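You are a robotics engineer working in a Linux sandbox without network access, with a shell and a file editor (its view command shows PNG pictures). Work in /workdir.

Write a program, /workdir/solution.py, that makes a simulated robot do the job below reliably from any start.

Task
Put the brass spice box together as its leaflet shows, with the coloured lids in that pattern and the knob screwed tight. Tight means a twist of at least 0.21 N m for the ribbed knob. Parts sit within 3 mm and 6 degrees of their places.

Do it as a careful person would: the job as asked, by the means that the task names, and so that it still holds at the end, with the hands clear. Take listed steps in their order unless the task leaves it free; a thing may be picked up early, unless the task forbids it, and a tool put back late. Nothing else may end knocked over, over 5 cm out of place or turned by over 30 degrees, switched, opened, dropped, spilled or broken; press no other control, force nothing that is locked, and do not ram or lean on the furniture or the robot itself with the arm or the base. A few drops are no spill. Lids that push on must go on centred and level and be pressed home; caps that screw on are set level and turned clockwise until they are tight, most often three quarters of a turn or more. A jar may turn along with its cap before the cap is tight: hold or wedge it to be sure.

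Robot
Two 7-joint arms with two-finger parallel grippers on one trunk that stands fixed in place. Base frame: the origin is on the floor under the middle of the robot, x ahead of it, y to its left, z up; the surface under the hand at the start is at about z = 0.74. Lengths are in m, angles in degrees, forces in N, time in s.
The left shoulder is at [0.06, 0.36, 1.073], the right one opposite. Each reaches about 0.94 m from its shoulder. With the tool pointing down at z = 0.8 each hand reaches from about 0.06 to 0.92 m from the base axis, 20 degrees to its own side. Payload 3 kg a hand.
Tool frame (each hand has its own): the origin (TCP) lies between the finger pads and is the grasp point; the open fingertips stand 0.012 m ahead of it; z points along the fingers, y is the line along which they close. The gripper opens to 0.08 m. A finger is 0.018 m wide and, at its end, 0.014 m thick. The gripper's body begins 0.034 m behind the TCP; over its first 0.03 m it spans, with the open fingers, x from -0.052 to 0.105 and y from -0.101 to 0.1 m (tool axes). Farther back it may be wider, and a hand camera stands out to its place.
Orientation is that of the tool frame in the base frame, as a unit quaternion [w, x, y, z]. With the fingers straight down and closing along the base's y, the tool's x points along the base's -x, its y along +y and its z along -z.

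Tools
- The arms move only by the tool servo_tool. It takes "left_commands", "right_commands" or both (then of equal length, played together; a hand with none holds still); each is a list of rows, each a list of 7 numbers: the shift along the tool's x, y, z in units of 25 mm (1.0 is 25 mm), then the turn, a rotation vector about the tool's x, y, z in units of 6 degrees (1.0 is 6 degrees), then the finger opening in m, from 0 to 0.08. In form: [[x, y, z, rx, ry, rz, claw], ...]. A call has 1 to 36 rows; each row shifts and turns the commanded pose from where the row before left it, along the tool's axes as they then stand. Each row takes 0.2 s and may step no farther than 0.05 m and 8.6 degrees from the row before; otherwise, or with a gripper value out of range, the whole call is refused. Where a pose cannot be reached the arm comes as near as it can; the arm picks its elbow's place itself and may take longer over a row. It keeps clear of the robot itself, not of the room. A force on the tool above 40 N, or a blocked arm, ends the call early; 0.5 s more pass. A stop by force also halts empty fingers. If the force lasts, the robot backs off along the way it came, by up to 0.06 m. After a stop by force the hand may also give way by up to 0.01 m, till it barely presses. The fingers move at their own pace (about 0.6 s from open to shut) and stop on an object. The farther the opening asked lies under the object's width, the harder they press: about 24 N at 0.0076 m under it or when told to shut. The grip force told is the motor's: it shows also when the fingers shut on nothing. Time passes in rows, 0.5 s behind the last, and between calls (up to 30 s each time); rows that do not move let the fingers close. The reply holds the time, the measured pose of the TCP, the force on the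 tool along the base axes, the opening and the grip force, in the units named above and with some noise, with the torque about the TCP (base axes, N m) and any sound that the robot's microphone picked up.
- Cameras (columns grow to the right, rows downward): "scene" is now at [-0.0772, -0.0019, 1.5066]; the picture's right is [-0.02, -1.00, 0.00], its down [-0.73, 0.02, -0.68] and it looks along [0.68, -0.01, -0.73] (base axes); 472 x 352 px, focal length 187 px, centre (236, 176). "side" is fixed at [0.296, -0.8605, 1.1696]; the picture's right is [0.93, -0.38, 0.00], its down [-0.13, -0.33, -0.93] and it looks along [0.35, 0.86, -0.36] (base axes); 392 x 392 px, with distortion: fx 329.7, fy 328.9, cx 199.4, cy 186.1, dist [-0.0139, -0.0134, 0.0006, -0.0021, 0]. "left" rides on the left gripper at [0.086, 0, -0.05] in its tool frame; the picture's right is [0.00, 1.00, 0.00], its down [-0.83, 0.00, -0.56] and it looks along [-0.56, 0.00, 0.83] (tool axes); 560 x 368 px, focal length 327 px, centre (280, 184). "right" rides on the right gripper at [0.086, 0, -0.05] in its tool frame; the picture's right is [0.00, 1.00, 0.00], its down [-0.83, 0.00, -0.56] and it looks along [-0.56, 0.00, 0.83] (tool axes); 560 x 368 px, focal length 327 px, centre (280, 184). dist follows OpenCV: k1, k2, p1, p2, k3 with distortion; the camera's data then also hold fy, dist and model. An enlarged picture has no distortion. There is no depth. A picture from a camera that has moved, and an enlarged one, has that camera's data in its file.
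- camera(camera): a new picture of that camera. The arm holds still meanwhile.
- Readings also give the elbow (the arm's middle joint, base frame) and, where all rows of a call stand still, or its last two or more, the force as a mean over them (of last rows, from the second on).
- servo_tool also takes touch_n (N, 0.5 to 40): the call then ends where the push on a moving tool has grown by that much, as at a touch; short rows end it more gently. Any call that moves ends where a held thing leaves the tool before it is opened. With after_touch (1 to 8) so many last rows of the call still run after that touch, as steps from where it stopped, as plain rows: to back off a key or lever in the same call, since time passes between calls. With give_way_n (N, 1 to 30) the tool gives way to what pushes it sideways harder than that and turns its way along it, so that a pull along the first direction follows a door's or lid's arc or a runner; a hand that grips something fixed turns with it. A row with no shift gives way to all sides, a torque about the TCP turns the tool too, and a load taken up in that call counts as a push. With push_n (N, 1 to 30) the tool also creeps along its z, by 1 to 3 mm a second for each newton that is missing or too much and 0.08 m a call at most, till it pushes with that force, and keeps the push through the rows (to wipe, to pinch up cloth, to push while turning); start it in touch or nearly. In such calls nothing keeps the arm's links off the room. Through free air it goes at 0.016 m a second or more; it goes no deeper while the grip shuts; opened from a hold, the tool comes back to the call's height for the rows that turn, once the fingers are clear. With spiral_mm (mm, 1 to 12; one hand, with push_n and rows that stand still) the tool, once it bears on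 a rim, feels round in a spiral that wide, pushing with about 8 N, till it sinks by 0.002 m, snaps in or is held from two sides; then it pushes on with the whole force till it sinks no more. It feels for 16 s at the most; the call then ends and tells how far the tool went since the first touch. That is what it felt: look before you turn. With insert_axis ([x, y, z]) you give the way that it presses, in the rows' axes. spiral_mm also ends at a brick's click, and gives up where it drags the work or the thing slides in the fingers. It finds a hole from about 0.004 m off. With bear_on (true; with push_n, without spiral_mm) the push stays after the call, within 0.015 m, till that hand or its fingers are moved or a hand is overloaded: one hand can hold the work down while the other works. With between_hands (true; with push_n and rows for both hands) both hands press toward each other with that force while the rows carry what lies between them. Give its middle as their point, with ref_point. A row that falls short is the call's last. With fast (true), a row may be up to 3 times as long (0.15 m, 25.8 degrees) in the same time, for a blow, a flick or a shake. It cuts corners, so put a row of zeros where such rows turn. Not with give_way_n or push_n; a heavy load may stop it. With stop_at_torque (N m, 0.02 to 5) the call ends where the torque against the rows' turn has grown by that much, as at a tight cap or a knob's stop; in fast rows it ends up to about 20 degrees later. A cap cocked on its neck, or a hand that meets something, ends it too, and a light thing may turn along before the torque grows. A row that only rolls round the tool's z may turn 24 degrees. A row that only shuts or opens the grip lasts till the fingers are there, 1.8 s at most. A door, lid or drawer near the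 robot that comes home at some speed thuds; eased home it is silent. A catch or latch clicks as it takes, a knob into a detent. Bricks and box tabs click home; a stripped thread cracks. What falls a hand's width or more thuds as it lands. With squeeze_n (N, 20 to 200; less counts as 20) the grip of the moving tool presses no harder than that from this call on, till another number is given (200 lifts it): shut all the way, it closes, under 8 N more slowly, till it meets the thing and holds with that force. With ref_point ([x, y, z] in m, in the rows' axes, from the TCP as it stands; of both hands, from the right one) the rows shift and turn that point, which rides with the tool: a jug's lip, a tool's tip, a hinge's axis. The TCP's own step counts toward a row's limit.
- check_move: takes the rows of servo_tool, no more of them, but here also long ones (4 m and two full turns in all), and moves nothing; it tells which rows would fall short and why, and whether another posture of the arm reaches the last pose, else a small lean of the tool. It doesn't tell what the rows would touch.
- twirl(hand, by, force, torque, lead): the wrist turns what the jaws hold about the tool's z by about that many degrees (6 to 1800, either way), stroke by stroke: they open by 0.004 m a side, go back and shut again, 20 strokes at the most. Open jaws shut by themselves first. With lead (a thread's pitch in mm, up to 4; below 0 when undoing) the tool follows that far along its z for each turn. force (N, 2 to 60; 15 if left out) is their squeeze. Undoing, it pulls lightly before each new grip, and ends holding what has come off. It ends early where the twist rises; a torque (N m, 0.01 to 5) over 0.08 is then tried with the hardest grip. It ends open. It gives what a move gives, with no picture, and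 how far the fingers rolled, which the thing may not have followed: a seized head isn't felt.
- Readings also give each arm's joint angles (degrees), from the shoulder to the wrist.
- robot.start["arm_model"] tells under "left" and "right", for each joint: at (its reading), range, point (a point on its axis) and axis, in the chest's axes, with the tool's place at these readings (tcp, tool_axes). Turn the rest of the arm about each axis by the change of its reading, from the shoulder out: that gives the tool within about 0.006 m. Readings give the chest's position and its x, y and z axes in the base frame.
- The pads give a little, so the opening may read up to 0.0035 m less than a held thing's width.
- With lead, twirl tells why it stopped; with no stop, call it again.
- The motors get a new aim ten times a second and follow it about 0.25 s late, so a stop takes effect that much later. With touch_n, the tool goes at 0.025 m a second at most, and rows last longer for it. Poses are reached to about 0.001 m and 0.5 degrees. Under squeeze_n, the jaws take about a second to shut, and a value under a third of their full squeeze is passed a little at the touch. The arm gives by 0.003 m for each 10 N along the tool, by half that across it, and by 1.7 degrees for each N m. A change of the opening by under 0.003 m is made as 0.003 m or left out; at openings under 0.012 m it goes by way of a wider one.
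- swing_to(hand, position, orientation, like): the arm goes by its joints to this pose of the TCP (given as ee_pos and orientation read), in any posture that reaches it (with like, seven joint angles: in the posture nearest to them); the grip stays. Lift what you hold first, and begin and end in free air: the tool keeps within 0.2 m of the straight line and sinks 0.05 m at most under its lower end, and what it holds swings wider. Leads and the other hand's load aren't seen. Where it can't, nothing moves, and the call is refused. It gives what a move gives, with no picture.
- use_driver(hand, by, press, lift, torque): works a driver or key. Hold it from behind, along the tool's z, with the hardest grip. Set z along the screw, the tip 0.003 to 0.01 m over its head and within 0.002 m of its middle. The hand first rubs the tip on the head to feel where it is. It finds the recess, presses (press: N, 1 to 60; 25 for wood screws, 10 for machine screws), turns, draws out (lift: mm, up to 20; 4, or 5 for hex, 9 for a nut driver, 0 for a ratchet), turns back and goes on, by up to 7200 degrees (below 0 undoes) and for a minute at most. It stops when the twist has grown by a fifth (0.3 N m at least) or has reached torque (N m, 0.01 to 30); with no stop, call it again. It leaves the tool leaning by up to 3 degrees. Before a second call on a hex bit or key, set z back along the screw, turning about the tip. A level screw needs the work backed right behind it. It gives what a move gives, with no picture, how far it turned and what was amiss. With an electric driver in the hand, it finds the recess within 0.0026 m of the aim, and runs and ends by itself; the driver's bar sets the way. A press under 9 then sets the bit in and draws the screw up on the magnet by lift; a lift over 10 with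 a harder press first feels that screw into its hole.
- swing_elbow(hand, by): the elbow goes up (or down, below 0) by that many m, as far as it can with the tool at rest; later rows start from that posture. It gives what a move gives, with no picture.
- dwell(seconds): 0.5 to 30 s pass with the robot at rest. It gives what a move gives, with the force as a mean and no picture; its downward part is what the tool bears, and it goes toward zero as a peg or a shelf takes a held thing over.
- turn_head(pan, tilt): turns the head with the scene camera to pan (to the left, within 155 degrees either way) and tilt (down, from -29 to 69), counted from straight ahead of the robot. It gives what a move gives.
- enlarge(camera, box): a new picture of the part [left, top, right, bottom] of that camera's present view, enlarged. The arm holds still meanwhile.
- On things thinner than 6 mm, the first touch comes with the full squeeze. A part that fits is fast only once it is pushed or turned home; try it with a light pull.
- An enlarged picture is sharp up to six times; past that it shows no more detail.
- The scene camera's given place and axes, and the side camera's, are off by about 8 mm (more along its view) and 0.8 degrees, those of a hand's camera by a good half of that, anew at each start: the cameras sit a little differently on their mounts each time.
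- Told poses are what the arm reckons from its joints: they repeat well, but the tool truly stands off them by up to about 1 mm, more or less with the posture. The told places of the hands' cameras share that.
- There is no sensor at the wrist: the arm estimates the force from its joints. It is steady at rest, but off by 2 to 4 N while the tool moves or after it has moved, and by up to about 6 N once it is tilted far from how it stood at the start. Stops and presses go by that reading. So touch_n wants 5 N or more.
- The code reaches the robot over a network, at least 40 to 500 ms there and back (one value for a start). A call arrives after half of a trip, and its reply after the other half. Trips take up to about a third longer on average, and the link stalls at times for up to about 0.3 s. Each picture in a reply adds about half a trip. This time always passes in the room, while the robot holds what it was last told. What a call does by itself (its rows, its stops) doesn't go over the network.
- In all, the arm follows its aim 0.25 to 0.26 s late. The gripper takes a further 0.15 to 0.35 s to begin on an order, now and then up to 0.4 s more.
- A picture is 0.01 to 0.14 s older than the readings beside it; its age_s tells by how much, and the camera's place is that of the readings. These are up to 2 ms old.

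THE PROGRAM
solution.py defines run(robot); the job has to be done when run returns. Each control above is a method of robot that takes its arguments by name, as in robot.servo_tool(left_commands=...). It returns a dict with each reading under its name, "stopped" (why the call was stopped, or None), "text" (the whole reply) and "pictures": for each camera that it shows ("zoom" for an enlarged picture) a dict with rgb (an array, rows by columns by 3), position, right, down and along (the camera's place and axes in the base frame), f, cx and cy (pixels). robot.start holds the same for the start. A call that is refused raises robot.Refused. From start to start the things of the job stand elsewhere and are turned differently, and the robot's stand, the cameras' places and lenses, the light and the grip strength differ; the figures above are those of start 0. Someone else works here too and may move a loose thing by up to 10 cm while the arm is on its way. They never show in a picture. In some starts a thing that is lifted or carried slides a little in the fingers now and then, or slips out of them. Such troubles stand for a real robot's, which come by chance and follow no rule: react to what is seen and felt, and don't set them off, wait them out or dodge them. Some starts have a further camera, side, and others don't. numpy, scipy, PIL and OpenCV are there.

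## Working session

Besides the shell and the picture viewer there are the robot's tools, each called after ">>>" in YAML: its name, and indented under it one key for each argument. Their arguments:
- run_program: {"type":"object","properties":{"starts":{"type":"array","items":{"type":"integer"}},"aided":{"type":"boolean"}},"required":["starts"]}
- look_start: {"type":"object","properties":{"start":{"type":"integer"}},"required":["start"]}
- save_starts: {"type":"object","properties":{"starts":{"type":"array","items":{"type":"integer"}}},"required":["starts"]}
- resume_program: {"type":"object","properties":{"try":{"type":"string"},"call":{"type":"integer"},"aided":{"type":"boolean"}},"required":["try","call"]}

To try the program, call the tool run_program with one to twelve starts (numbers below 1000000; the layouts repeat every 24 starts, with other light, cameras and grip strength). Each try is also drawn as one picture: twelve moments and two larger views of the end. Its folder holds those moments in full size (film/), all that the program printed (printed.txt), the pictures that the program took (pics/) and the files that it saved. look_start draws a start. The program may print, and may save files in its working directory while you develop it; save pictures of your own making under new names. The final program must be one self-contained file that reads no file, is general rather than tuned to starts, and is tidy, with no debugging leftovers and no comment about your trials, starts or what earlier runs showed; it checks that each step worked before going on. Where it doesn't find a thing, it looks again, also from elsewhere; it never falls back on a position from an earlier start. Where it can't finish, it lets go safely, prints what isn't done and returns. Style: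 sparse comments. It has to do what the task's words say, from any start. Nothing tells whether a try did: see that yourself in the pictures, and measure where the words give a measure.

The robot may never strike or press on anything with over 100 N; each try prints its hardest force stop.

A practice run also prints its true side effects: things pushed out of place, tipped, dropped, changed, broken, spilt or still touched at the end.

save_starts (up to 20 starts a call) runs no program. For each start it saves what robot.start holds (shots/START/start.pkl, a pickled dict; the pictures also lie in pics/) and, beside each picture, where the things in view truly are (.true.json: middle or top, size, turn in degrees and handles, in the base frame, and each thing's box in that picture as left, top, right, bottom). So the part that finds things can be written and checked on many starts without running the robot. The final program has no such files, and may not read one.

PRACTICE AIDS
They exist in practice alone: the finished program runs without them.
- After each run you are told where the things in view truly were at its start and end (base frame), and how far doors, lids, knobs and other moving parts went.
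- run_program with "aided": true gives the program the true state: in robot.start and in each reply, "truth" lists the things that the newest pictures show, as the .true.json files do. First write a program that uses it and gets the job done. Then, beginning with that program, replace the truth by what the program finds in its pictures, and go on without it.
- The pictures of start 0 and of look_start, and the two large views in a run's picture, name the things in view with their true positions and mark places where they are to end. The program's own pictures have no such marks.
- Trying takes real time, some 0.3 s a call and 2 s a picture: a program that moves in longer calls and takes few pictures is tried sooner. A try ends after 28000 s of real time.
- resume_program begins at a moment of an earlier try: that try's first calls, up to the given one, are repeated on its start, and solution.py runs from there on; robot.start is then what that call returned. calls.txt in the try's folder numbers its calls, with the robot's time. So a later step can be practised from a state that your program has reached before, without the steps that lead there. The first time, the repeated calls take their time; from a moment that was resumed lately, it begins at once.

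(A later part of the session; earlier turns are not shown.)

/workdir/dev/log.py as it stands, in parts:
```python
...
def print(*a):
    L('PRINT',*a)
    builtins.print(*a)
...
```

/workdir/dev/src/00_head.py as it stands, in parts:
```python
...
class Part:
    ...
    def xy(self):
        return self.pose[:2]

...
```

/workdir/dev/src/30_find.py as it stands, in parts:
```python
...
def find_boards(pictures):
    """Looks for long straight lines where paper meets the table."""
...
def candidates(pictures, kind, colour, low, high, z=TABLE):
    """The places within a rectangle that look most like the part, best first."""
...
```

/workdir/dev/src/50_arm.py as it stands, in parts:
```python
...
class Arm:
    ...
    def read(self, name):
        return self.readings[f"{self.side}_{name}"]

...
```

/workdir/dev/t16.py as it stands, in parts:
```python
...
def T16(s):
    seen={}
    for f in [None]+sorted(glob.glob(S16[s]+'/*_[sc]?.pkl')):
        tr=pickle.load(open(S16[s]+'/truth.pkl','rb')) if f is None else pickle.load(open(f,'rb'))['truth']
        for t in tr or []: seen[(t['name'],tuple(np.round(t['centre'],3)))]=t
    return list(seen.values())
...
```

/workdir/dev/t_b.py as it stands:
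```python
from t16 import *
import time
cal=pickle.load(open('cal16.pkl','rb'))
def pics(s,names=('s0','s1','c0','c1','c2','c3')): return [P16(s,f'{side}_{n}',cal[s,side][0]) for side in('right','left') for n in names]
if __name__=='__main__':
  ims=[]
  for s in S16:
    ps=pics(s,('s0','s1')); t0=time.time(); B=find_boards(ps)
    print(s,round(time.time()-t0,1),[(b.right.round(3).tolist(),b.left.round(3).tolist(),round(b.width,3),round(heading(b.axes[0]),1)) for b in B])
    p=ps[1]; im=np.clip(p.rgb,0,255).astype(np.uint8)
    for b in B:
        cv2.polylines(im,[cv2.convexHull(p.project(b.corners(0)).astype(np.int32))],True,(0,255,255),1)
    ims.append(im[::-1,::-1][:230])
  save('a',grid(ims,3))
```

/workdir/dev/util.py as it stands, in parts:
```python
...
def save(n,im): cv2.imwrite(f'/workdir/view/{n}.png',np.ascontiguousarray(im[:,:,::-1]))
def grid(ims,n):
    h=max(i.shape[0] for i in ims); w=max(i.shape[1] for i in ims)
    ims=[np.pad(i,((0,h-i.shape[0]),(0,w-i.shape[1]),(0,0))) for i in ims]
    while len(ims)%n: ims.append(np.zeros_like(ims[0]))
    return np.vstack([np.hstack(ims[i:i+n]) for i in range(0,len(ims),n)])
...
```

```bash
    _S['n']+=1; r=_call(self,name,**kw); _S['clock']=r.get('clock',_S['clock'])
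    if name=='camera':
        _S['truth']=r.get('truth') or []
        sh={k:v for k,v in r['pictures'][self.side].items() if k!='rgb'}
        _rec.append(dict(n=_S['n'],side=self.side,shot=sh,tool=self.pose,opening=self.read('opening'),mount=self.mount,tint=self.tint,truth=_S['truth'],fits=[])); _S['pic']=_rec[-1]
    elif name=='check_move':
        if 'fall short' in r['text']: L('  check:',r['text'][:200])
    else:
        o={k:v for k,v in kw.items() if 'commands' not in k and k!='insert_axis'}
        if r['stopped'] or o or _S.get('v'): L('   ',self.side[0],o,r4(self.pose),'F',self.read('wrist_force'),'tz',self.read('wrist_torque')[2],'op',self.read('opening'),'|',str(r['stopped'])[:90])
    return r
Arm.call=call
def _plain(p): return (p.kind,p.colour,p.pose.copy(),[_plain(c) for c in p.contents])
_locate=locate
def locate(picture,part,others,span,free=XY):
    s=_locate(picture,part,others,span,free); _S['pic']['fits'].append((_plain(part),[_plain(o) for o in others if o.kind!='post'],span,free,_plain(s),s.score))
    lk=f"like {likeness(picture,s.kind,s.colour,s.pose[None,:3])[0][0]:.2f}" if s.kind!='stud' else ''
    L('  locate',s,r4(s.pose),'moved',np.round((s.xy-part.xy)*1000,1),f'score {s.score:.2f}',lk,tr(s)); return s
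_fit_held=fit_held
def fit_held(picture,part):
    s=_fit_held(picture,part); _S['pic']['fits'].append((_plain(part),[],0,'held',_plain(s),s.score))
    L('  held',s,'d',np.round((s.pose-part.pose)[:3]@tool_axes(picture.tool)*1000,1),np.round((s.pose-part.pose)[4:],1),f'score {s.score:.2f}',tr(s)); return s
def wrap_(cls,name,before=None,after=None):
    f=getattr(cls,name)
    def g(self,*a,**k):
        if before: L(before(self,*a))
        r=f(self,*a,**k)
        if after: L(after(self,r,*a))
        return r
    setattr(cls,name,g)
wrap_(Job,'pick',lambda s,p:f"PICK {p.arm.side} {p.part} {r4(p.part.pose)} n{len(p.grasps)} {r4(p.grasps[0])} room {s.bench.room(hand_points(wide_opening(p.part)),p.grasps[:1],p.part)[0]*1000:.0f} {'stage' if p.receivers else ''}")
wrap_(Job,'set_down',lambda s,a,r:'SETDOWN')
wrap_(Job,'insert',None,lambda s,r,a,st:f"IN {st} {r4(r)} off {np.round((a.pose-r)[:3]*1000,1)} room {s.bench.room(hand_points(release_opening(st)),[r])[0]*1000:.1f}")
wrap_(Job,'calibrate',None,lambda s,r,a,v:f"CAL {a.side} {np.round(a.mount[:3]*1000,1)} {np.round(np.degrees(a.mount[3:]),2)} {r4(s.bench.tin.pose)} {s.bench.tin.score:.2f} {tr(s.bench.tin)}")
wrap_(Job,'survey',None,lambda s,r:f"SURVEY posts {len(s.bench.clutter)} boards {[(b.right.round(2).tolist(),b.left.round(2).tolist()) for b in s.bench.boards]} "+'; '.join(f"{p} {p.xy.round(3)} {p.score:.2f}" for p in s.bench.loose)+f" MISSING {Counter(map(str,s.bench.todo))-Counter(map(str,s.bench.loose))}")
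_screw=Job.screw
def screw(self,*a):
    _S['v']=1
    try: return _screw(self,*a)
    finally: _S['v']=0
Job.screw=screw
MISHAP_LIMIT=8
def run(robot):
    job=Job(robot); t0=time.process_time()
    try: job.work()
    except Exception: L(traceback.format_exc())
    L('END todo',[str(s) for s in job.bench.todo] if job.bench.steps and job.bench.tin else None,'tight',job.tight,'cpu',round(time.process_time()-t0))
    pickle.dump(_rec,open('rec.pkl','wb'))
E
./mk.sh log.py && cat > t_plan.py <<'E'
from t_b import *
exec(''.join(open(f).read() for f in sorted(glob.glob('src/*.py'))))
from t16 import P16
import t16; t16.Picture=Picture
ims=[]
for s in S16:
    ps=pics(s,('s0','s1')); b=Bench(); t0=time.time(); b.read_leaflet(ps); b.find_tin(ps)
    b.tin=b.tin.moved(pose(cal[s,'right'][1][:3],-90+wrap(cal[s,'right'][1][3]+90,60))); b.take_stock(ps); t1=time.time()
    rd={'left_opening':0.08,'right_opening':0.08}; arms=[Arm(None,x,rd) for x in('right','left')]; pl=Planner(b,arms); o=[]
    im=np.full((400,640,3),255,np.uint8); px=lambda p:(int((0.64-p[1])*500),int((1.02-p[0])*500))
    for q in b.things(): cv2.circle(im,px(q.xy),int(q.shape.radius*500),(0,0,0) if q.kind!='post' else (255,int(255-(q.pose[2]-TABLE)*4500),0),1 if q.kind!='post' else -1)
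    for bd in b.boards: cv2.line(im,px(bd.right),px(bd.left),(0,0,255),2)
    cv2.putText(im,str(s),(5,20),0,0.7,(0,0,0)); ims.append(cv2.resize(im,None,fx=0.6,fy=0.6,interpolation=cv2.INTER_AREA))
    nl=len(b.loose)
    for it in range(40):
        if not b.todo: break
        st=b.todo[0]
        p=next((p for p in pl.plans(st) if p.grasps),None)
        if p is None: o.append(f'FAIL {st}'); break
        b.loose.remove(p.part); g=p.grasps[0]; grip=Grip(p.part,g); room=b.room(hand_points(wide_opening(p.part)),[g])[0]*1000
        if p.receivers:
            sp=next(pl.free_spots(p.arm,grip,g,p.receivers),None)
            if sp is None: o.append('NOSPOT'); break
            q=grip.part_at(sp); b.loose.append(q); o.append(f"<{p.arm.side[0]} {p.part.kind} t{np.hypot(*g[4:]):.0f} r{room:.0f} d{gap(q.xy,p.part.xy)*100:.0f}>")
        else:
            f=pl.fittings(p.arm,st,grip)[0]; r2=b.room(hand_points(release_opening(st)),[f])[0]*1000
            o.append(p.arm.side[0]+(f'({room:.0f})' if room<8 else '')+(f'[{r2:.1f}]' if r2<4 else '')); b.tin.contents+=(st,)
    print(s,nl,len(b.clutter),round(t1-t0,1),round(time.time()-t1),' '.join(o),flush=True)
save('a',grid(ims,3))
E
timeout 570 python t_plan.py
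```

```text
0 17 188 1.6 2 r r r r r l r l r r r FAIL red lid
2 17 218 1.3 2 r r l r r r r[3.9] l r r l r <l lid t8 r13 d13> r r l l l
4 17 223 1.5 3 r r r r r r r <r lid t8 r17 d11> r r r r <r lid t16 r27 d18> r r <l lid t8 r15 d20> r l l <l knob t8 r30 d16> l
5 17 213 1.3 2 r r r r r r r <r lid t52 r9 d21> r r r r r r l l l l
6 17 198 1.3 2 r r r r r r <r cup t32 r15 d23> r l r r r r r l l l <l knob t8 r12 d8> l
8 17 222 1.5 3 r r r l r r <r cup t16 r29 d18> r l r(7) r l r r <l lid t8 r13 d16> r l <l washer t16 r13 d19> l l
9 17 225 1.4 3 l r r l l r <r cup t16 r12 d16> l l r r l <r lid t0 r22 d13> l r l l l l
10 17 217 1.4 2 r r r r r l r[3.6] r(7) r r l l NOSPOT
15 17 165 1.3 3 r r r r r r r[3.9] r r r <r lid t8 r11 d14> r r r <l lid t16 r11 d26> l l l l
16 17 216 1.6 3 r l r r r r r[4.0] l r r r(7) r <r lid t32 r9 d20> r l l <l washer t24 r12 d18> l l(7)
17 17 192 1.7 3 r r r r r r <l cup t16 r19 d19> r l r r r r(7) <r lid t24 r25 d20> r <r lid t16 r13 d14> r l l l
22 17 220 1.7 3 r r r r r r r[3.7] l r(7) r l <r lid t8 r19 d16> r r r l <l washer t8 r14 d18> l l
```

View /workdir/view/a.png

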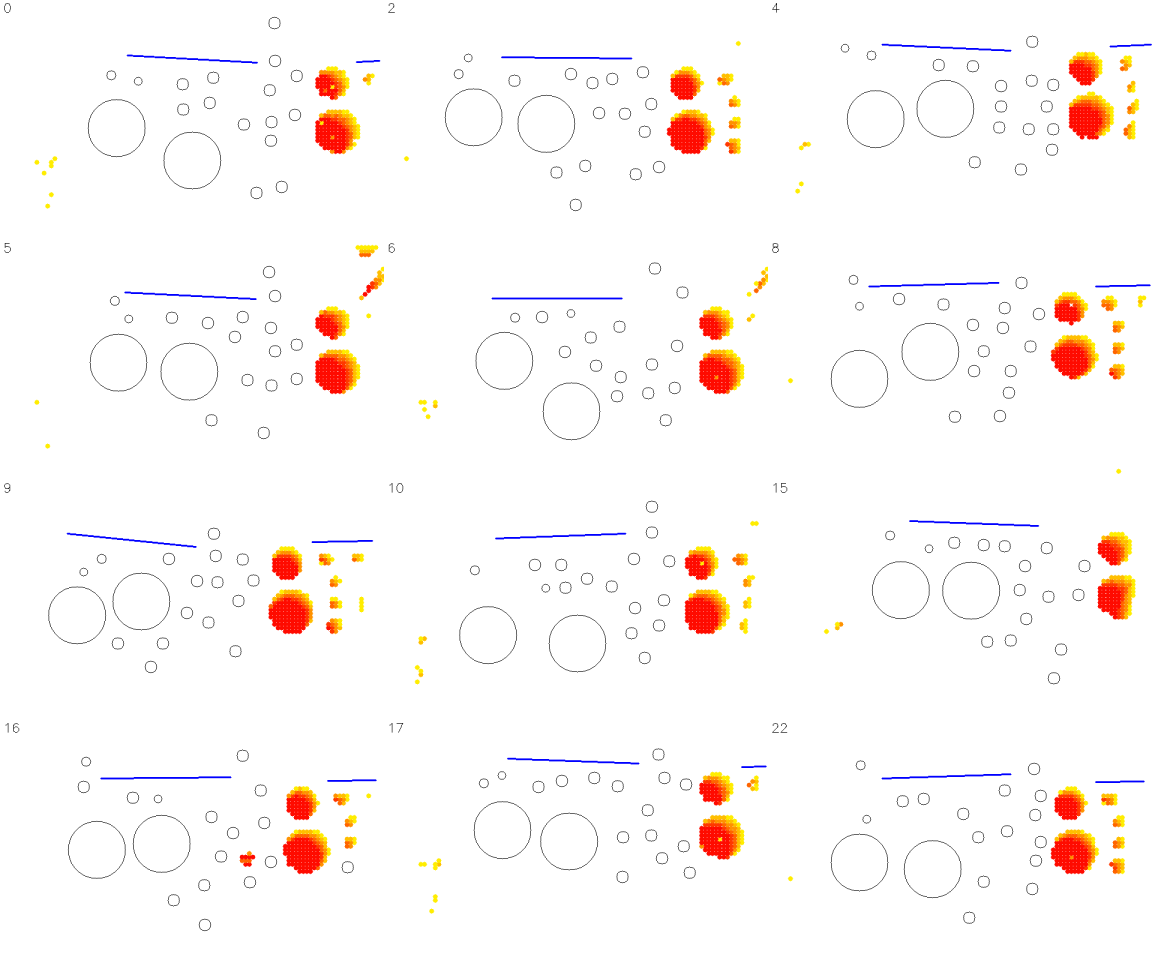

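```bash
cd /workdir/dev; cat > t_16.py <<'E'
from t_b import *
s=16
ps=pics(s,('s0','s1')); B=find_boards(ps)
print([(t['name'],t['centre'][:2]) for t in T16(s) if t['centre'][1]<-0.25])
for k,c in [('cup','brass'),('lid','red'),('lid','green'),('lid','blue'),('lid','white'),('knob','brass')]:
    print(k,c,[(q.xy.round(3).tolist(),round(q.score,2)) for q in candidates(ps,k,c,(0.25,-0.62),(1,0.62))][:9])
save('a',grid([np.clip(p.rgb,0,255).astype(np.uint8)[::-1,::-1] for p in ps[:2]],2))
E
python t_16.py
```

```text
[('blue cup lid', [0.547, -0.265])]
cup brass [([0.478, -0.194], np.float64(1.0)), ([0.784, -0.23], np.float64(0.99)), ([0.565, -0.098], np.float64(0.95)), ([0.643, -0.137], np.float64(0.95)), ([0.418, 0.061], np.float64(0.93)), ([0.469, -0.041], np.float64(0.9)), ([0.529, -0.518], np.float64(0.66)), ([0.712, -0.38], np.float64(0.54)), ([0.751, -0.335], np.float64(0.52))]
lid red [([0.676, -0.242], np.float64(0.99)), ([0.337, -0.044], np.float64(0.94)), ([0.607, -0.521], np.float64(0.39))]
lid green [([0.697, -0.065], np.float64(0.95)), ([0.898, -0.173], np.float64(0.76)), ([0.679, -0.521], np.float64(0.32))]
lid blue [([0.547, -0.263], np.float64(0.93)), ([0.796, 0.361], np.float64(0.87)), ([0.754, -0.494], np.float64(0.43))]
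lid white [([0.76, 0.196], np.float64(1.0)), ([0.835, 0.283], np.float64(0.57)), ([0.835, 0.244], np.float64(0.52)), ([0.943, 0.25], np.float64(0.51)), ([0.835, 0.202], np.float64(0.5)), ([0.838, -0.101], np.float64(0.48)), ([0.985, 0.196], np.float64(0.47)), ([0.931, 0.22], np.float64(0.47)), ([0.922, 0.301], np.float64(0.45))]
knob brass [([0.757, 0.112], np.float64(1.0)), ([0.535, -0.515], np.float64(0.73)), ([0.541, -0.182], np.float64(0.73)), ([0.751, 0.196], np.float64(0.67)), ([0.502, 0.28], np.float64(0.66)), ([0.643, -0.125], np.float64(0.65)), ([0.601, 0.406], np.float64(0.62)), ([0.766, -0.227], np.float64(0.62)), ([0.517, 0.256], np.float64(0.6))]
```

>>> run_program:
  starts: [1,3]
  aided: true

```text
start 1: the program ran to its end; ended at 1168 s after 781 calls; force stops 0; side effects: none; picture: runs/018_start1/film.png
truly, at the start (base frame, m): round spice tin middle [0.465, -0.033, 0.755], turned 3.0 degrees; spice cup middle [0.547, -0.19, 0.757], turned 11.0 degrees; spice cup middle [0.633, -0.175, 0.757], turned 171.0 degrees; spice cup middle [0.713, -0.38, 0.757], turned -117.0 degrees; spice cup middle [0.68, -0.239, 0.757], turned -89.0 degrees; spice cup middle [0.383, -0.194, 0.757], turned 161.0 degrees; spice cup middle [0.357, -0.299, 0.757], turned 8.0 degrees; spice cup middle [0.862, -0.303, 0.757], turned 6.0 degrees; white cup lid middle [0.744, -0.185, 0.75], turned 78.0 degrees; red cup lid middle [0.534, -0.315, 0.75], turned 133.0 degrees; green cup lid middle [0.754, -0.257, 0.75], turned 125.0 degrees; blue cup lid middle [0.75, -0.08, 0.75], turned 10.0 degrees; red cup lid middle [0.816, -0.407, 0.75], turned 69.0 degrees; green cup lid middle [0.614, -0.357, 0.75], turned 42.0 degrees; blue cup lid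 middle [0.67, -0.04, 0.75], turned 13.0 degrees; glazed cover middle [0.595, 0.197, 0.773], turned -86.0 degrees
truly, at the end (base frame, m): round spice tin middle [0.465, -0.033, 0.755], turned 2.0 degrees; spice cup middle [0.495, -0.079, 0.761], turned 94.0 degrees; spice cup middle [0.522, -0.03, 0.761], turned 151.0 degrees; spice cup middle [0.436, 0.014, 0.761], turned -30.0 degrees; spice cup middle [0.491, 0.017, 0.761], turned -49.0 degrees; spice cup middle [0.439, -0.082, 0.761], turned -174.0 degrees; spice cup middle [0.466, -0.032, 0.761], turned 50.0 degrees; spice cup middle [0.41, -0.035, 0.761], turned 152.0 degrees; white cup lid middle [0.466, -0.032, 0.782], turned 117.0 degrees; red cup lid middle [0.44, -0.082, 0.782], turned 179.0 degrees; green cup lid middle [0.436, 0.014, 0.782], turned 177.0 degrees; blue cup lid middle [0.41, -0.034, 0.782], turned 46.0 degrees; red cup lid middle [0.491, 0.017, 0.782], turned 145.0 degrees; green cup lid middle [0.496, -0.079, 0.782], turned 90.0 degrees; blue cup lid middle [0.522, -0.03, 0.782], turned 39.0 degrees; glazed cover middle [0.465, -0.033, 0.795], turned -139.0 degrees
Looking again, as the knob does not get tight.
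Looking again, as no knob can be taken.
Looking again, as no knob is to be seen.
Looking again, as no knob is to be seen.
Looking again, as no knob can be taken.
Looking again, as no knob can be taken.
Looking again, as no knob is to be seen.
Looking again, as no knob is to be seen.

start 3: the program ran to its end; ended at 1068 s after 821 calls; force stops 0; side effects: none; picture: runs/018_start3/film.png
truly, at the start (base frame, m): round spice tin middle [0.569, 0.053, 0.755], turned -97.0 degrees; spice cup middle [0.402, -0.315, 0.757], turned 99.0 degrees; spice cup middle [0.739, -0.079, 0.757], turned -46.0 degrees; spice cup middle [0.531, -0.213, 0.757], turned -103.0 degrees; spice cup middle [0.439, -0.131, 0.757], turned -123.0 degrees; spice cup middle [0.699, -0.243, 0.757], turned -167.0 degrees; spice cup middle [0.349, -0.214, 0.757], turned -110.0 degrees; spice cup middle [0.849, -0.229, 0.757], turned 49.0 degrees; white cup lid middle [0.684, -0.176, 0.75], turned 7.0 degrees; red cup lid middle [0.612, -0.135, 0.75], turned 115.0 degrees; green cup lid middle [0.75, -0.153, 0.75], turned -170.0 degrees; blue cup lid middle [0.742, 0.014, 0.75], turned -98.0 degrees; red cup lid middle [0.873, -0.319, 0.75], turned -157.0 degrees; green cup lid middle [0.798, -0.307, 0.75], turned -9.0 degrees; blue cup lid middle [0.561, -0.282, 0.75], turned 76.0 degrees; glazed cover middle [0.577, 0.291, 0.773], turned -85.0 degrees
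truly, at the end (base frame, m): round spice tin middle [0.57, 0.054, 0.755], turned -97.0 degrees; spice cup middle [0.562, -0.002, 0.761], turned 142.0 degrees; spice cup middle [0.525, 0.088, 0.761], turned 52.0 degrees; spice cup middle [0.621, 0.076, 0.761], turned -108.0 degrees; spice cup middle [0.614, 0.02, 0.761], turned -37.0 degrees; spice cup middle [0.577, 0.11, 0.761], turned -124.0 degrees; spice cup middle [0.569, 0.054, 0.761], turned -83.0 degrees; spice cup middle [0.518, 0.032, 0.761], turned -148.0 degrees; white cup lid middle [0.57, 0.055, 0.782], turned 45.0 degrees; red cup lid middle [0.563, -0.001, 0.782], turned 143.0 degrees; green cup lid middle [0.614, 0.021, 0.782], turned -125.0 degrees; blue cup lid middle [0.517, 0.032, 0.782], turned -122.0 degrees; red cup lid middle [0.577, 0.11, 0.782], turned -106.0 degrees; green cup lid middle [0.526, 0.088, 0.782], turned 60.0 degrees; blue cup lid middle [0.622, 0.076, 0.782], turned 112.0 degrees; glazed cover middle [0.57, 0.054, 0.795], turned -148.0 degrees
Looking again, as the right arm fell short: stopped in row 4 (right hand): the held thing left the tool; the commanded pose is now the measured one.
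Looking again, as the cup slipped out of the fingers.
Looking again, as the cup slipped out of the fingers.
Looking again, as the green lid is not where it was seen.
Looking again, as the knob does not get tight.
Looking again, as no knob is to be seen.
Looking again, as the knob is not where it was seen.
Looking again, as the knob is not where it was seen.
```

```bash
cd /workdir/runs; cut -c1-210 018_start1/log.txt | sed -n '1,32p'; echo ...; grep -n "PICK.*washer" 018_start1/log.txt; sed -n '/PICK.*washer/,/PRINT/p' 018_start1/log.txt | cut -c1-150 | head -34
```

```text
[38 52s] CAL left [-1.7  0.1 -6.3] [ 0.53 -0.37  0.25] (0.4662 -0.0332 0.7400 -117.3 0.0 0.0) 0.66 T[err 1.2 -0.2 dz 0.0 tilt 0]
[52 81s] CAL right [-5.3 -1.1  0.4] [-0.01  0.27 -0.07] (0.4655 -0.0333 0.7400 -117.4 0.0 0.0) 0.62 T[err 0.5 -0.3 dz 0.0 tilt 0]
[52 81s] SURVEY posts 197 boards [([0.84, -0.23], [0.81, 0.21]), ([0.82, -0.87], [0.81, -0.6])] cover [0.598 0.196] 0.89; red lid [ 0.535 -0.314] 1.00; cup [ 0.358 -0.302] 0.99; green lid [ 0.757 -0.257] 0.98; 
[52 81s] PICK right cup (0.3580 -0.3020 0.7400 0.0 0.0 0.0) n39 (0.3580 -0.3020 0.7730 42.0 0.0 0.0) room 30 
[56 96s]   locate cup (0.3579 -0.2990 0.7400 0.0 0.0 0.0) moved [-0.1  3. ] score 0.79 like 0.90 T[err 0.9 -0.0 dz 0.0 tilt 0]
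[60 102s]   locate cup (0.3577 -0.2993 0.7400 0.0 0.0 0.0) moved [-0.2 -0.3] score 0.80 like 0.88 T[err 0.7 -0.3 dz 0.0 tilt 0]
[63 107s]     r {'touch_n': 7} (0.3578 -0.2989 0.7731 42.3 0.3 -0.1) F [-1.6, -0.8, -0.6] tz 0.14 op 0.0573 | None
[65 109s]   locate cup (0.3577 -0.2995 0.7400 0.0 0.0 0.0) moved [-0.1 -0.2] score 0.62 like 0.88 T[err 0.7 -0.5 dz 0.0 tilt 0]
[65 109s]   held cup d [-0.9  0.1  0.4] [0.2 0.4] score 0.80 T[err 1.2 0.2 dz -0.4 tilt 0]
[69 115s]   held cup d [ 0.3 -0.1 -0.4] [0.1 0.3] score 0.86 T[err 1.0 0.7 dz 0.3 tilt 0]
[69 115s]   locate tin (0.4654 -0.0334 0.7400 -117.5 0.0 0.0) moved [-0.  -0.2] score 0.50 like 0.48 T[err 0.4 -0.4 dz 0.0 tilt 0]
[73 122s]     r {'touch_n': 7} (0.4656 -0.0327 0.7769 84.8 0.3 0.1) F [-1.2, 0.3, 0.0] tz 0.06 op 0.0407 | stopped in row 8 (right hand): the force on the tool changed by as much as was asked; the 
[73 122s] IN cup (0.4651 -0.0329 0.7772 84.9 0.3 0.1) off [ 0.5  0.2 -0.3] room 14.0
[76 125s]   locate cup (0.4659 -0.0330 0.7440 -117.5 0.0 0.0) moved [0.5 0.5] score 0.80 like 0.16 T[err 0.9 0.0 dz 0.0 tilt 0]
[76 125s] PICK right cup (0.3850 -0.1970 0.7400 0.0 0.0 0.0) n39 (0.3850 -0.1970 0.7730 57.6 0.0 0.0) room 30 
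[80 130s]   locate cup (0.3837 -0.1943 0.7400 0.0 0.0 0.0) moved [-1.3  2.7] score 0.81 like 0.89 T[err 0.7 -0.3 dz 0.0 tilt 0]
[84 134s]   locate cup (0.3838 -0.1942 0.7400 0.0 0.0 0.0) moved [0.1 0. ] score 0.84 like 0.93 T[err 0.8 -0.2 dz 0.0 tilt 0]
[87 139s]     r {'touch_n': 7} (0.3831 -0.1945 0.7731 57.6 0.1 -0.1) F [-1.2, 0.4, 1.1] tz 0.09 op 0.057 | None
[89 141s]   locate cup (0.3833 -0.1950 0.7400 0.0 0.0 0.0) moved [-0.5 -0.8] score 0.69 like 0.95 T[err 0.3 -1.0 dz 0.0 tilt 0]
[89 141s]   held cup d [-1.   0.2  0.5] [0.1 0.3] score 0.83 T[err 0.7 -0.1 dz -0.5 tilt 0]
[93 146s]   held cup d [-0.1  0.  -0.5] [0.1 0.4] score 0.87 T[err 0.3 0.3 dz 0.2 tilt 0]
[93 146s]   locate tin (0.4650 -0.0332 0.7400 -117.4 0.0 0.0) moved [-0.4  0.2] score 0.55 like 0.81 T[err 0.0 -0.2 dz 0.0 tilt 0]
[97 152s]     r {'touch_n': 7} (0.4389 -0.0830 0.7770 82.1 0.2 -0.1) F [-1.1, -1.3, 1.3] tz 0.1 op 0.0407 | stopped in row 8 (right hand): the force on the tool changed by as much as was asked; the 
[97 152s] IN cup (0.4390 -0.0826 0.7771 82.1 0.1 -0.1) off [-0.1 -0.4 -0.1] room 6.1
[100 156s]   locate cup (0.4395 -0.0833 0.7440 -117.4 0.0 0.0) moved [ 0.2 -0.3] score 0.82 like 0.09 T[err 0.5 -0.3 dz 0.0 tilt 0]
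[100 156s] PICK right cup (0.5500 -0.1880 0.7400 0.0 0.0 0.0) n39 (0.5500 -0.1880 0.7730 50.3 0.0 0.0) room 30 
[104 160s]   locate cup (0.5479 -0.1903 0.7400 0.0 0.0 0.0) moved [-2.1 -2.3] score 0.77 like 0.93 T[err 0.9 -0.3 dz 0.0 tilt 0]
[108 165s]   locate cup (0.5481 -0.1905 0.7400 0.0 0.0 0.0) moved [ 0.2 -0.2] score 0.77 like 0.90 T[err 1.1 -0.5 dz 0.0 tilt 0]
[112 171s]     r {'touch_n': 7} (0.5475 -0.1903 0.7733 50.1 -0.0 -0.0) F [-1.2, 0.3, 0.7] tz 0.12 op 0.057 | None
[114 173s]   locate cup (0.5478 -0.1909 0.7400 0.0 0.0 0.0) moved [-0.3 -0.3] score 0.61 like 0.94 T[err 0.8 -0.9 dz 0.0 tilt 0]
[114 173s]   held cup d [-1.   0.2  0.4] [0.1 0.4] score 0.80 T[err 1.3 -0.0 dz -0.4 tilt 0]
[118 179s]   held cup d [ 0.3 -0.1  0. ] [ 0.  -0.1] score 0.82 T[err -0.0 0.6 dz 0.0 tilt 0]
...
200:[453 651s] PICK left orange washer (0.6700 0.0430 0.7400 0.0 0.0 0.0) n39 (0.6700 0.0430 0.7540 -56.5 0.0 0.0) room 16 
[453 651s] PICK left orange washer (0.6700 0.0430 0.7400 0.0 0.0 0.0) n39 (0.6700 0.0430 0.7540 -56.5 0.0 0.0) room 16 
[457 656s]   locate orange washer (0.6699 0.0416 0.7400 0.0 0.0 0.0) moved [-0.1 -1.4] score 0.91 like 0.88 
[461 661s]   locate orange washer (0.6704 0.0413 0.7400 0.0 0.0 0.0) moved [ 0.5 -0.3] score 0.65 like 0.79 
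[465 666s]     l {'touch_n': 7} (0.6708 0.0412 0.7543 -56.3 -0.0 -0.0) F [0.0, 1.9, 0.4] tz 0.03 op 0.0485 | None
[467 668s]   locate orange washer (0.6719 0.0407 0.7400 0.0 0.0 0.0) moved [ 1.5 -0.5] score 0.68 like 0.58 
[467 668s]   held orange washer d [ 2.  -0.1 -1.5] [-0.2  0. ] score 0.99 
[471 673s]   held orange washer d [1.5 0.1 0.6] [-0.3  0.3] score 0.99 
[471 673s]   locate tin (0.4663 -0.0335 0.7400 -117.2 0.0 0.0) moved [0.1 0.2] score 0.56 like 0.00 T[err 1.3 -0.5 dz 0.0 tilt 0]
[471 673s]   locate cover (0.4664 -0.0334 0.7620 -117.2 0.0 0.0) moved [0.1 0. ] score 0.68 like 0.53 T[err 1.4 0.6 dz 0.0 tilt 0]
[475 680s]     l {'touch_n': 7} (0.4662 -0.0335 0.8264 -88.2 0.4 -0.2) F [1.2, -1.0, 2.6] tz -0.05 op 0.0296 | None
[475 680s] IN orange washer (0.4657 -0.0341 0.8279 -88.1 0.3 -0.3) off [ 0.5  0.6 -1.5] room 10.0
[478 683s]   locate orange washer (0.4669 -0.0324 0.8130 -117.2 0.0 0.0) moved [0.6 1.1] score 0.94 like 0.88 
[478 683s] PICK right knob (0.6670 -0.1100 0.7400 0.0 0.0 0.0) n39 (0.6670 -0.1100 0.7630 53.4 0.0 0.0) room 13 
[484 693s]   locate knob (0.6643 -0.1101 0.7400 0.0 0.0 0.0) moved [-2.7 -0.1] score 0.84 like 1.00 
[488 698s]   locate knob (0.6642 -0.1103 0.7400 0.0 0.0 0.0) moved [-0.2 -0.2] score 0.73 like 1.00 
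[492 704s]     r {'touch_n': 7} (0.6643 -0.1111 0.7636 53.6 0.1 -0.1) F [-0.6, 1.3, 0.3] tz 0.09 op 0.0455 | None
[494 706s]   locate knob (0.6644 -0.1117 0.7400 0.0 0.0 0.0) moved [ 0.2 -1.4] score 0.83 like 1.00 
[494 706s]   held knob d [ 1.6 -0.1 -2.1] [1.2 2. ] score 0.83 
[498 713s]   held knob d [-0.  -0.1  0.9] [1.3 0.2] score 0.95 
[498 713s]   locate tin (0.4659 -0.0328 0.7400 -117.2 0.0 0.0) moved [-0.4  0.7] score 0.44 like -0.15 T[err 0.9 0.2 dz 0.0 tilt 0]
[498 713s]   locate cover (0.4669 -0.0330 0.7620 -117.2 0.0 0.0) moved [ 1.  -0.2] score 0.47 like 0.28 T[err 1.9 0.0 dz 0.0 tilt 0]
[502 720s]     r {'touch_n': 7} (0.4658 -0.0326 0.8508 175.0 0.2 0.2) F [-2.2, 0.1, 1.3] tz 0.25 op 0.0292 | stopped in row 8 (right hand): the force 
[502 720s] IN knob (0.4666 -0.0327 0.8515 174.8 0.1 0.1) off [-0.8  0.1 -0.7] room 19.0
[503 722s]     r {'stop_at_torque': 0.45} (0.4657 -0.0329 0.8503 -4.4 0.3 -0.0) F [-0.4, 0.4, -4.2] tz 0.1 op 0.0292 | None
[504 724s]     r {} (0.4661 -0.0326 0.8508 -4.9 0.5 -0.0) F [-0.9, 0.8, 0.0] tz 0.2 op 0.044 | None
[505 727s]     r {} (0.4661 -0.0326 0.8505 175.0 0.1 0.5) F [-0.8, 0.0, 1.9] tz 0.13 op 0.044 | None
[506 728s]     r {} (0.4661 -0.0325 0.8506 174.8 0.1 0.3) F [-0.8, -0.2, 1.8] tz 0.14 op 0.044 | None
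[507 730s]     r {'squeeze_n': 30} (0.4661 -0.0326 0.8505 174.8 0.1 0.3) F [-0.6, -0.1, 1.9] tz 0.13 op 0.0292 | None
[508 732s]     r {'stop_at_torque': 0.45} (0.4660 -0.0323 0.8499 -5.3 -0.0 -0.0) F [-0.4, 1.2, 0.6] tz -0.01 op 0.0292 | None
[509 734s]     r {} (0.4660 -0.0322 0.8504 -5.2 -0.0 -0.0) F [-0.2, 1.1, 0.4] tz -0.02 op 0.0444 | None
[510 737s]     r {} (0.4656 -0.0321 0.8503 175.1 0.2 0.2) F [-0.8, 0.2, 0.4] tz -0.08 op 0.0444 | None
[511 738s]     r {} (0.4657 -0.0323 0.8496 175.0 0.2 0.2) F [-0.7, -0.7, 1.3] tz -0.09 op 0.0444 | None
[512 740s]     r {'squeeze_n': 30} (0.4658 -0.0324 0.8496 175.0 0.2 0.2) F [-0.8, -0.7, 1.1] tz -0.05 op 0.0292 | None
[513 744s]     r {'stop_at_torque': 0.45} (0.4659 -0.0325 0.8496 -4.8 0.2 0.1) F [0.4, 0.4, -0.2] tz 0.03 op 0.0292 | None
```

View /workdir/runs/018_start1/film.png

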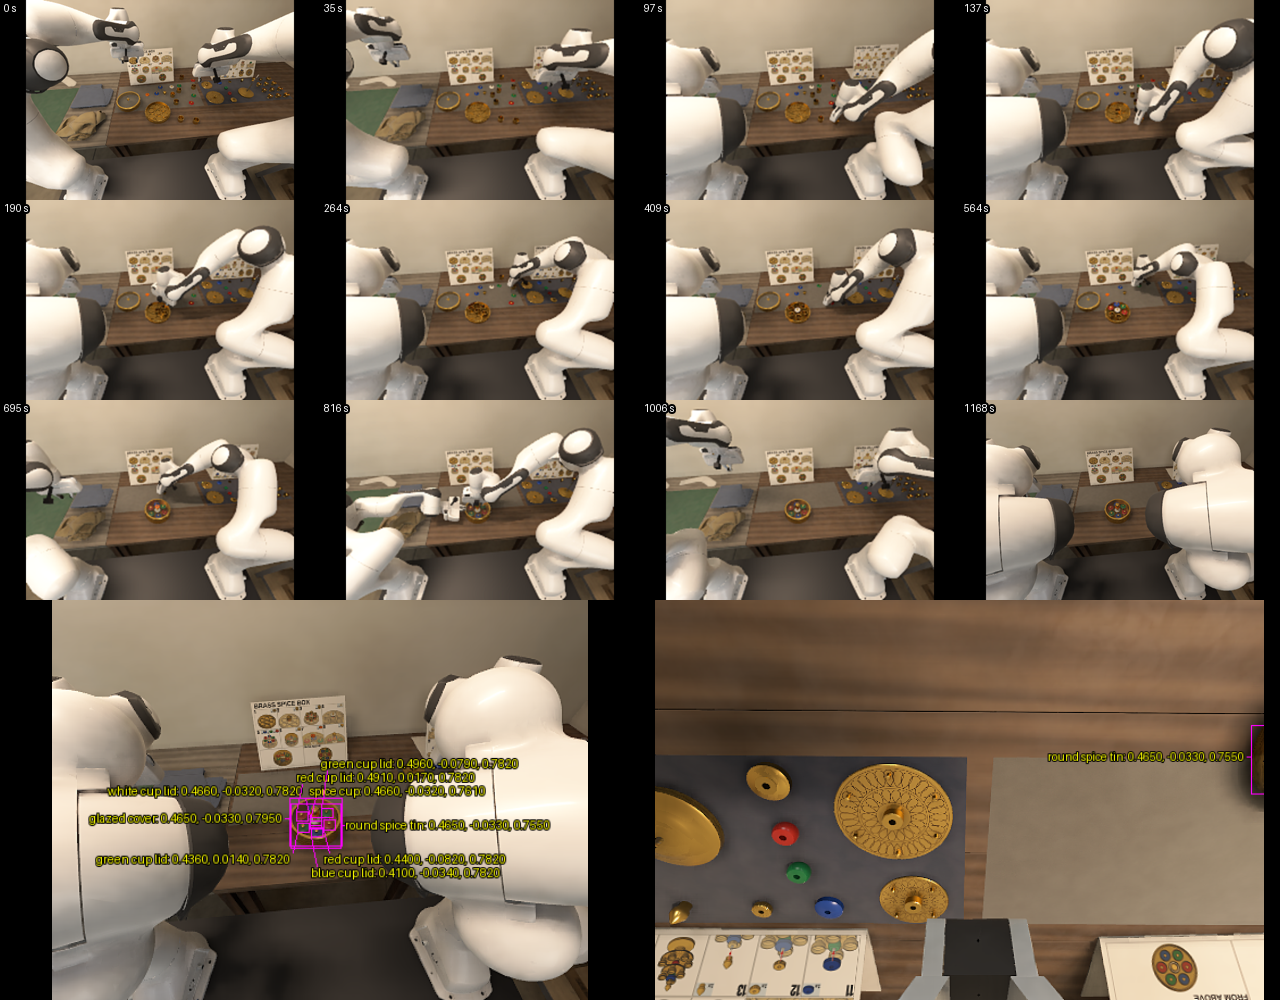

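```bash
cd /workdir/runs; cat > ../dev/tw.py <<'E'
import sys,re
for d in sys.argv[1:]:
    ls=open(d+'/log.txt').read().split('\n'); o=[]
    for a,b in zip(ls,ls[1:]):
        if 'stop_at_torque' in a and ' tz ' in b:
            g=lambda l:(float(re.search(r'tz (\S+)',l)[1]),float(re.search(r'\(\S+ \S+ \S+ (\S+)',l)[1]))
            (t1,y1),(t2,y2)=g(a),g(b); o.append(f"{t1-t2:.2f}/{y1-y2:.1f}"+('' if a.endswith('None') else f'!{y1:.0f}'))
    print(d,' '.join(o))
E
python ../dev/tw.py 018_start1 018_start3; grep -n "bear_on" -B4 018_start1/log.txt 018_start3/log.txt | cut -c1-200; grep "stop_at_torque" 018_start1/log.txt | tail -8 | cut -c1-170
```

```text
018_start1 -0.10/0.5 0.01/-0.1 -0.06/0.5 0.00/-0.4 -0.09/-0.5 0.06/-0.6 0.17/0.0 0.06/-0.4 0.08/-0.1 -0.04/0.0 -0.01/0.0 0.03/0.2 0.10/0.0!143 0.13/0.0!170 0.11/0.0!169 -0.04/0.0!168 0.06/0.3!164 -0.07/0.0!162 0.06/0.0!163 0.01/0.0!162 0.20/0.2 -0.22/-0.6!151 0.15/0.5!37 0.05/0.0!159
018_start3 -0.02/0.5 -0.01/0.0 -0.03/0.0 -0.02/-0.3 -0.04/0.0 0.00/-0.1 -0.02/0.1 -0.05/0.0 -0.01/0.0 0.00/-0.5 -0.02/0.0 0.00/0.0 -0.09/0.0!-11 0.00/-0.1!-11 0.01/0.0!-11 -0.22/-0.6!6 -0.09/-0.1!6 0.11/0.0 0.11/0.7!9 0.10/0.0!6 0.15/0.5 -0.01/-0.1!-34 -0.05/0.0!-3 0.32/0.5
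018_start1/log.txt-239-[520 759s]     l {} (0.4664 0.1433 0.8683 90.3 0.2 -78.0) F [1.5, 0.2, -2.7] tz -0.09 op 0.0 | None
018_start1/log.txt-240-[521 761s]     l {} (0.4657 0.0647 0.8249 90.2 0.1 -77.9) F [0.1, 0.8, -0.2] tz -0.13 op 0.0 | None
018_start1/log.txt-241-[522 763s]     l {'touch_n': 8} (0.4665 0.0646 0.8109 89.1 -0.5 -78.2) F [1.9, 0.4, -0.7] tz -0.21 op 0.0 | stopped in row 6 (left hand): the force on the tool changed by as muc
018_start1/log.txt-242-[523 764s]     l {'touch_n': 11} (0.4657 0.0645 0.8111 89.9 0.1 -78.0) F [0.5, 0.6, -1.3] tz -0.11 op 0.0 | stopped in row 3 (left hand): the force on the tool changed by as muc
018_start1/log.txt:243:[524 767s]     l {'push_n': 12, 'bear_on': True} (0.4654 0.0633 0.8107 89.6 -0.1 -78.6) F [1.6, -0.1, 12.6] tz -0.16 op 0.0 | None
--
018_start3/log.txt-266-[633 773s]     r {} (0.5682 -0.1230 0.8689 -89.7 -0.3 78.1) F [-1.1, 0.8, 0.0] tz -0.21 op 0.0 | None
018_start3/log.txt-267-[634 775s]     r {} (0.5681 -0.0456 0.8241 -90.3 -0.1 77.7) F [0.1, 2.9, -0.2] tz 0.08 op 0.0 | None
018_start3/log.txt-268-[635 777s]     r {'touch_n': 8} (0.5687 -0.0444 0.8110 -89.8 0.0 78.4) F [-0.1, 1.0, 1.9] tz 0.11 op 0.0 | stopped in row 6 (right hand): the force on the tool changed by as muc
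018_start3/log.txt-269-[636 778s]     r {'touch_n': 11} (0.5690 -0.0447 0.8111 -89.9 0.3 78.0) F [0.6, 1.6, 1.7] tz 0.09 op 0.0 | stopped in row 3 (right hand): the force on the tool changed by as muc
018_start3/log.txt:270:[637 781s]     r {'push_n': 12, 'bear_on': True} (0.5694 -0.0445 0.8108 -89.5 -0.1 78.3) F [-0.2, 0.9, 12.1] tz 0.14 op 0.0 | None
[588 896s]     r {'stop_at_torque': 0.45} (0.4660 -0.0336 0.8435 164.1 0.6 -0.2) F [0.6, 0.7, -0.3] tz 0.09 op 0.0289 | stopped in row 3 (right hand): the torque grew by 
[592 903s]     r {'stop_at_torque': 0.45} (0.4653 -0.0337 0.8437 162.2 0.5 -0.2) F [-0.9, 2.6, 0.1] tz 0.05 op 0.0289 | stopped in row 3 (right hand): the torque grew by 
[596 909s]     r {'stop_at_torque': 0.45} (0.4657 -0.0334 0.8431 162.8 0.8 -0.2) F [-0.5, -0.1, 0.6] tz 0.19 op 0.0289 | stopped in row 3 (right hand): the torque grew by
[600 915s]     r {'stop_at_torque': 0.45} (0.4662 -0.0333 0.8434 162.1 0.8 -0.1) F [1.2, 2.9, 0.6] tz 0.1 op 0.0289 | stopped in row 3 (right hand): the torque grew by th
[604 928s]     r {'stop_at_torque': 0.45} (0.4653 -0.0331 0.8435 -5.3 0.7 -0.0) F [-2.3, 4.9, 1.1] tz 0.22 op 0.0292 | None
[608 936s]     r {'stop_at_torque': 0.45} (0.4656 -0.0335 0.8433 150.7 0.5 -0.3) F [-0.1, 1.5, -0.7] tz -0.13 op 0.0292 | stopped in row 4 (right hand): the torque grew b
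[612 948s]     r {'stop_at_torque': 0.45} (0.4650 -0.0329 0.8430 36.7 -0.0 -0.0) F [-1.6, 0.2, 2.2] tz 0.22 op 0.0289 | stopped in row 18 (right hand): the torque grew by
[616 955s]     r {'stop_at_torque': 0.45} (0.4653 -0.0331 0.8432 159.2 0.3 -0.2) F [-2.7, -0.5, 1.5] tz 0.04 op 0.0289 | stopped in row 3 (right hand): the torque grew by
```

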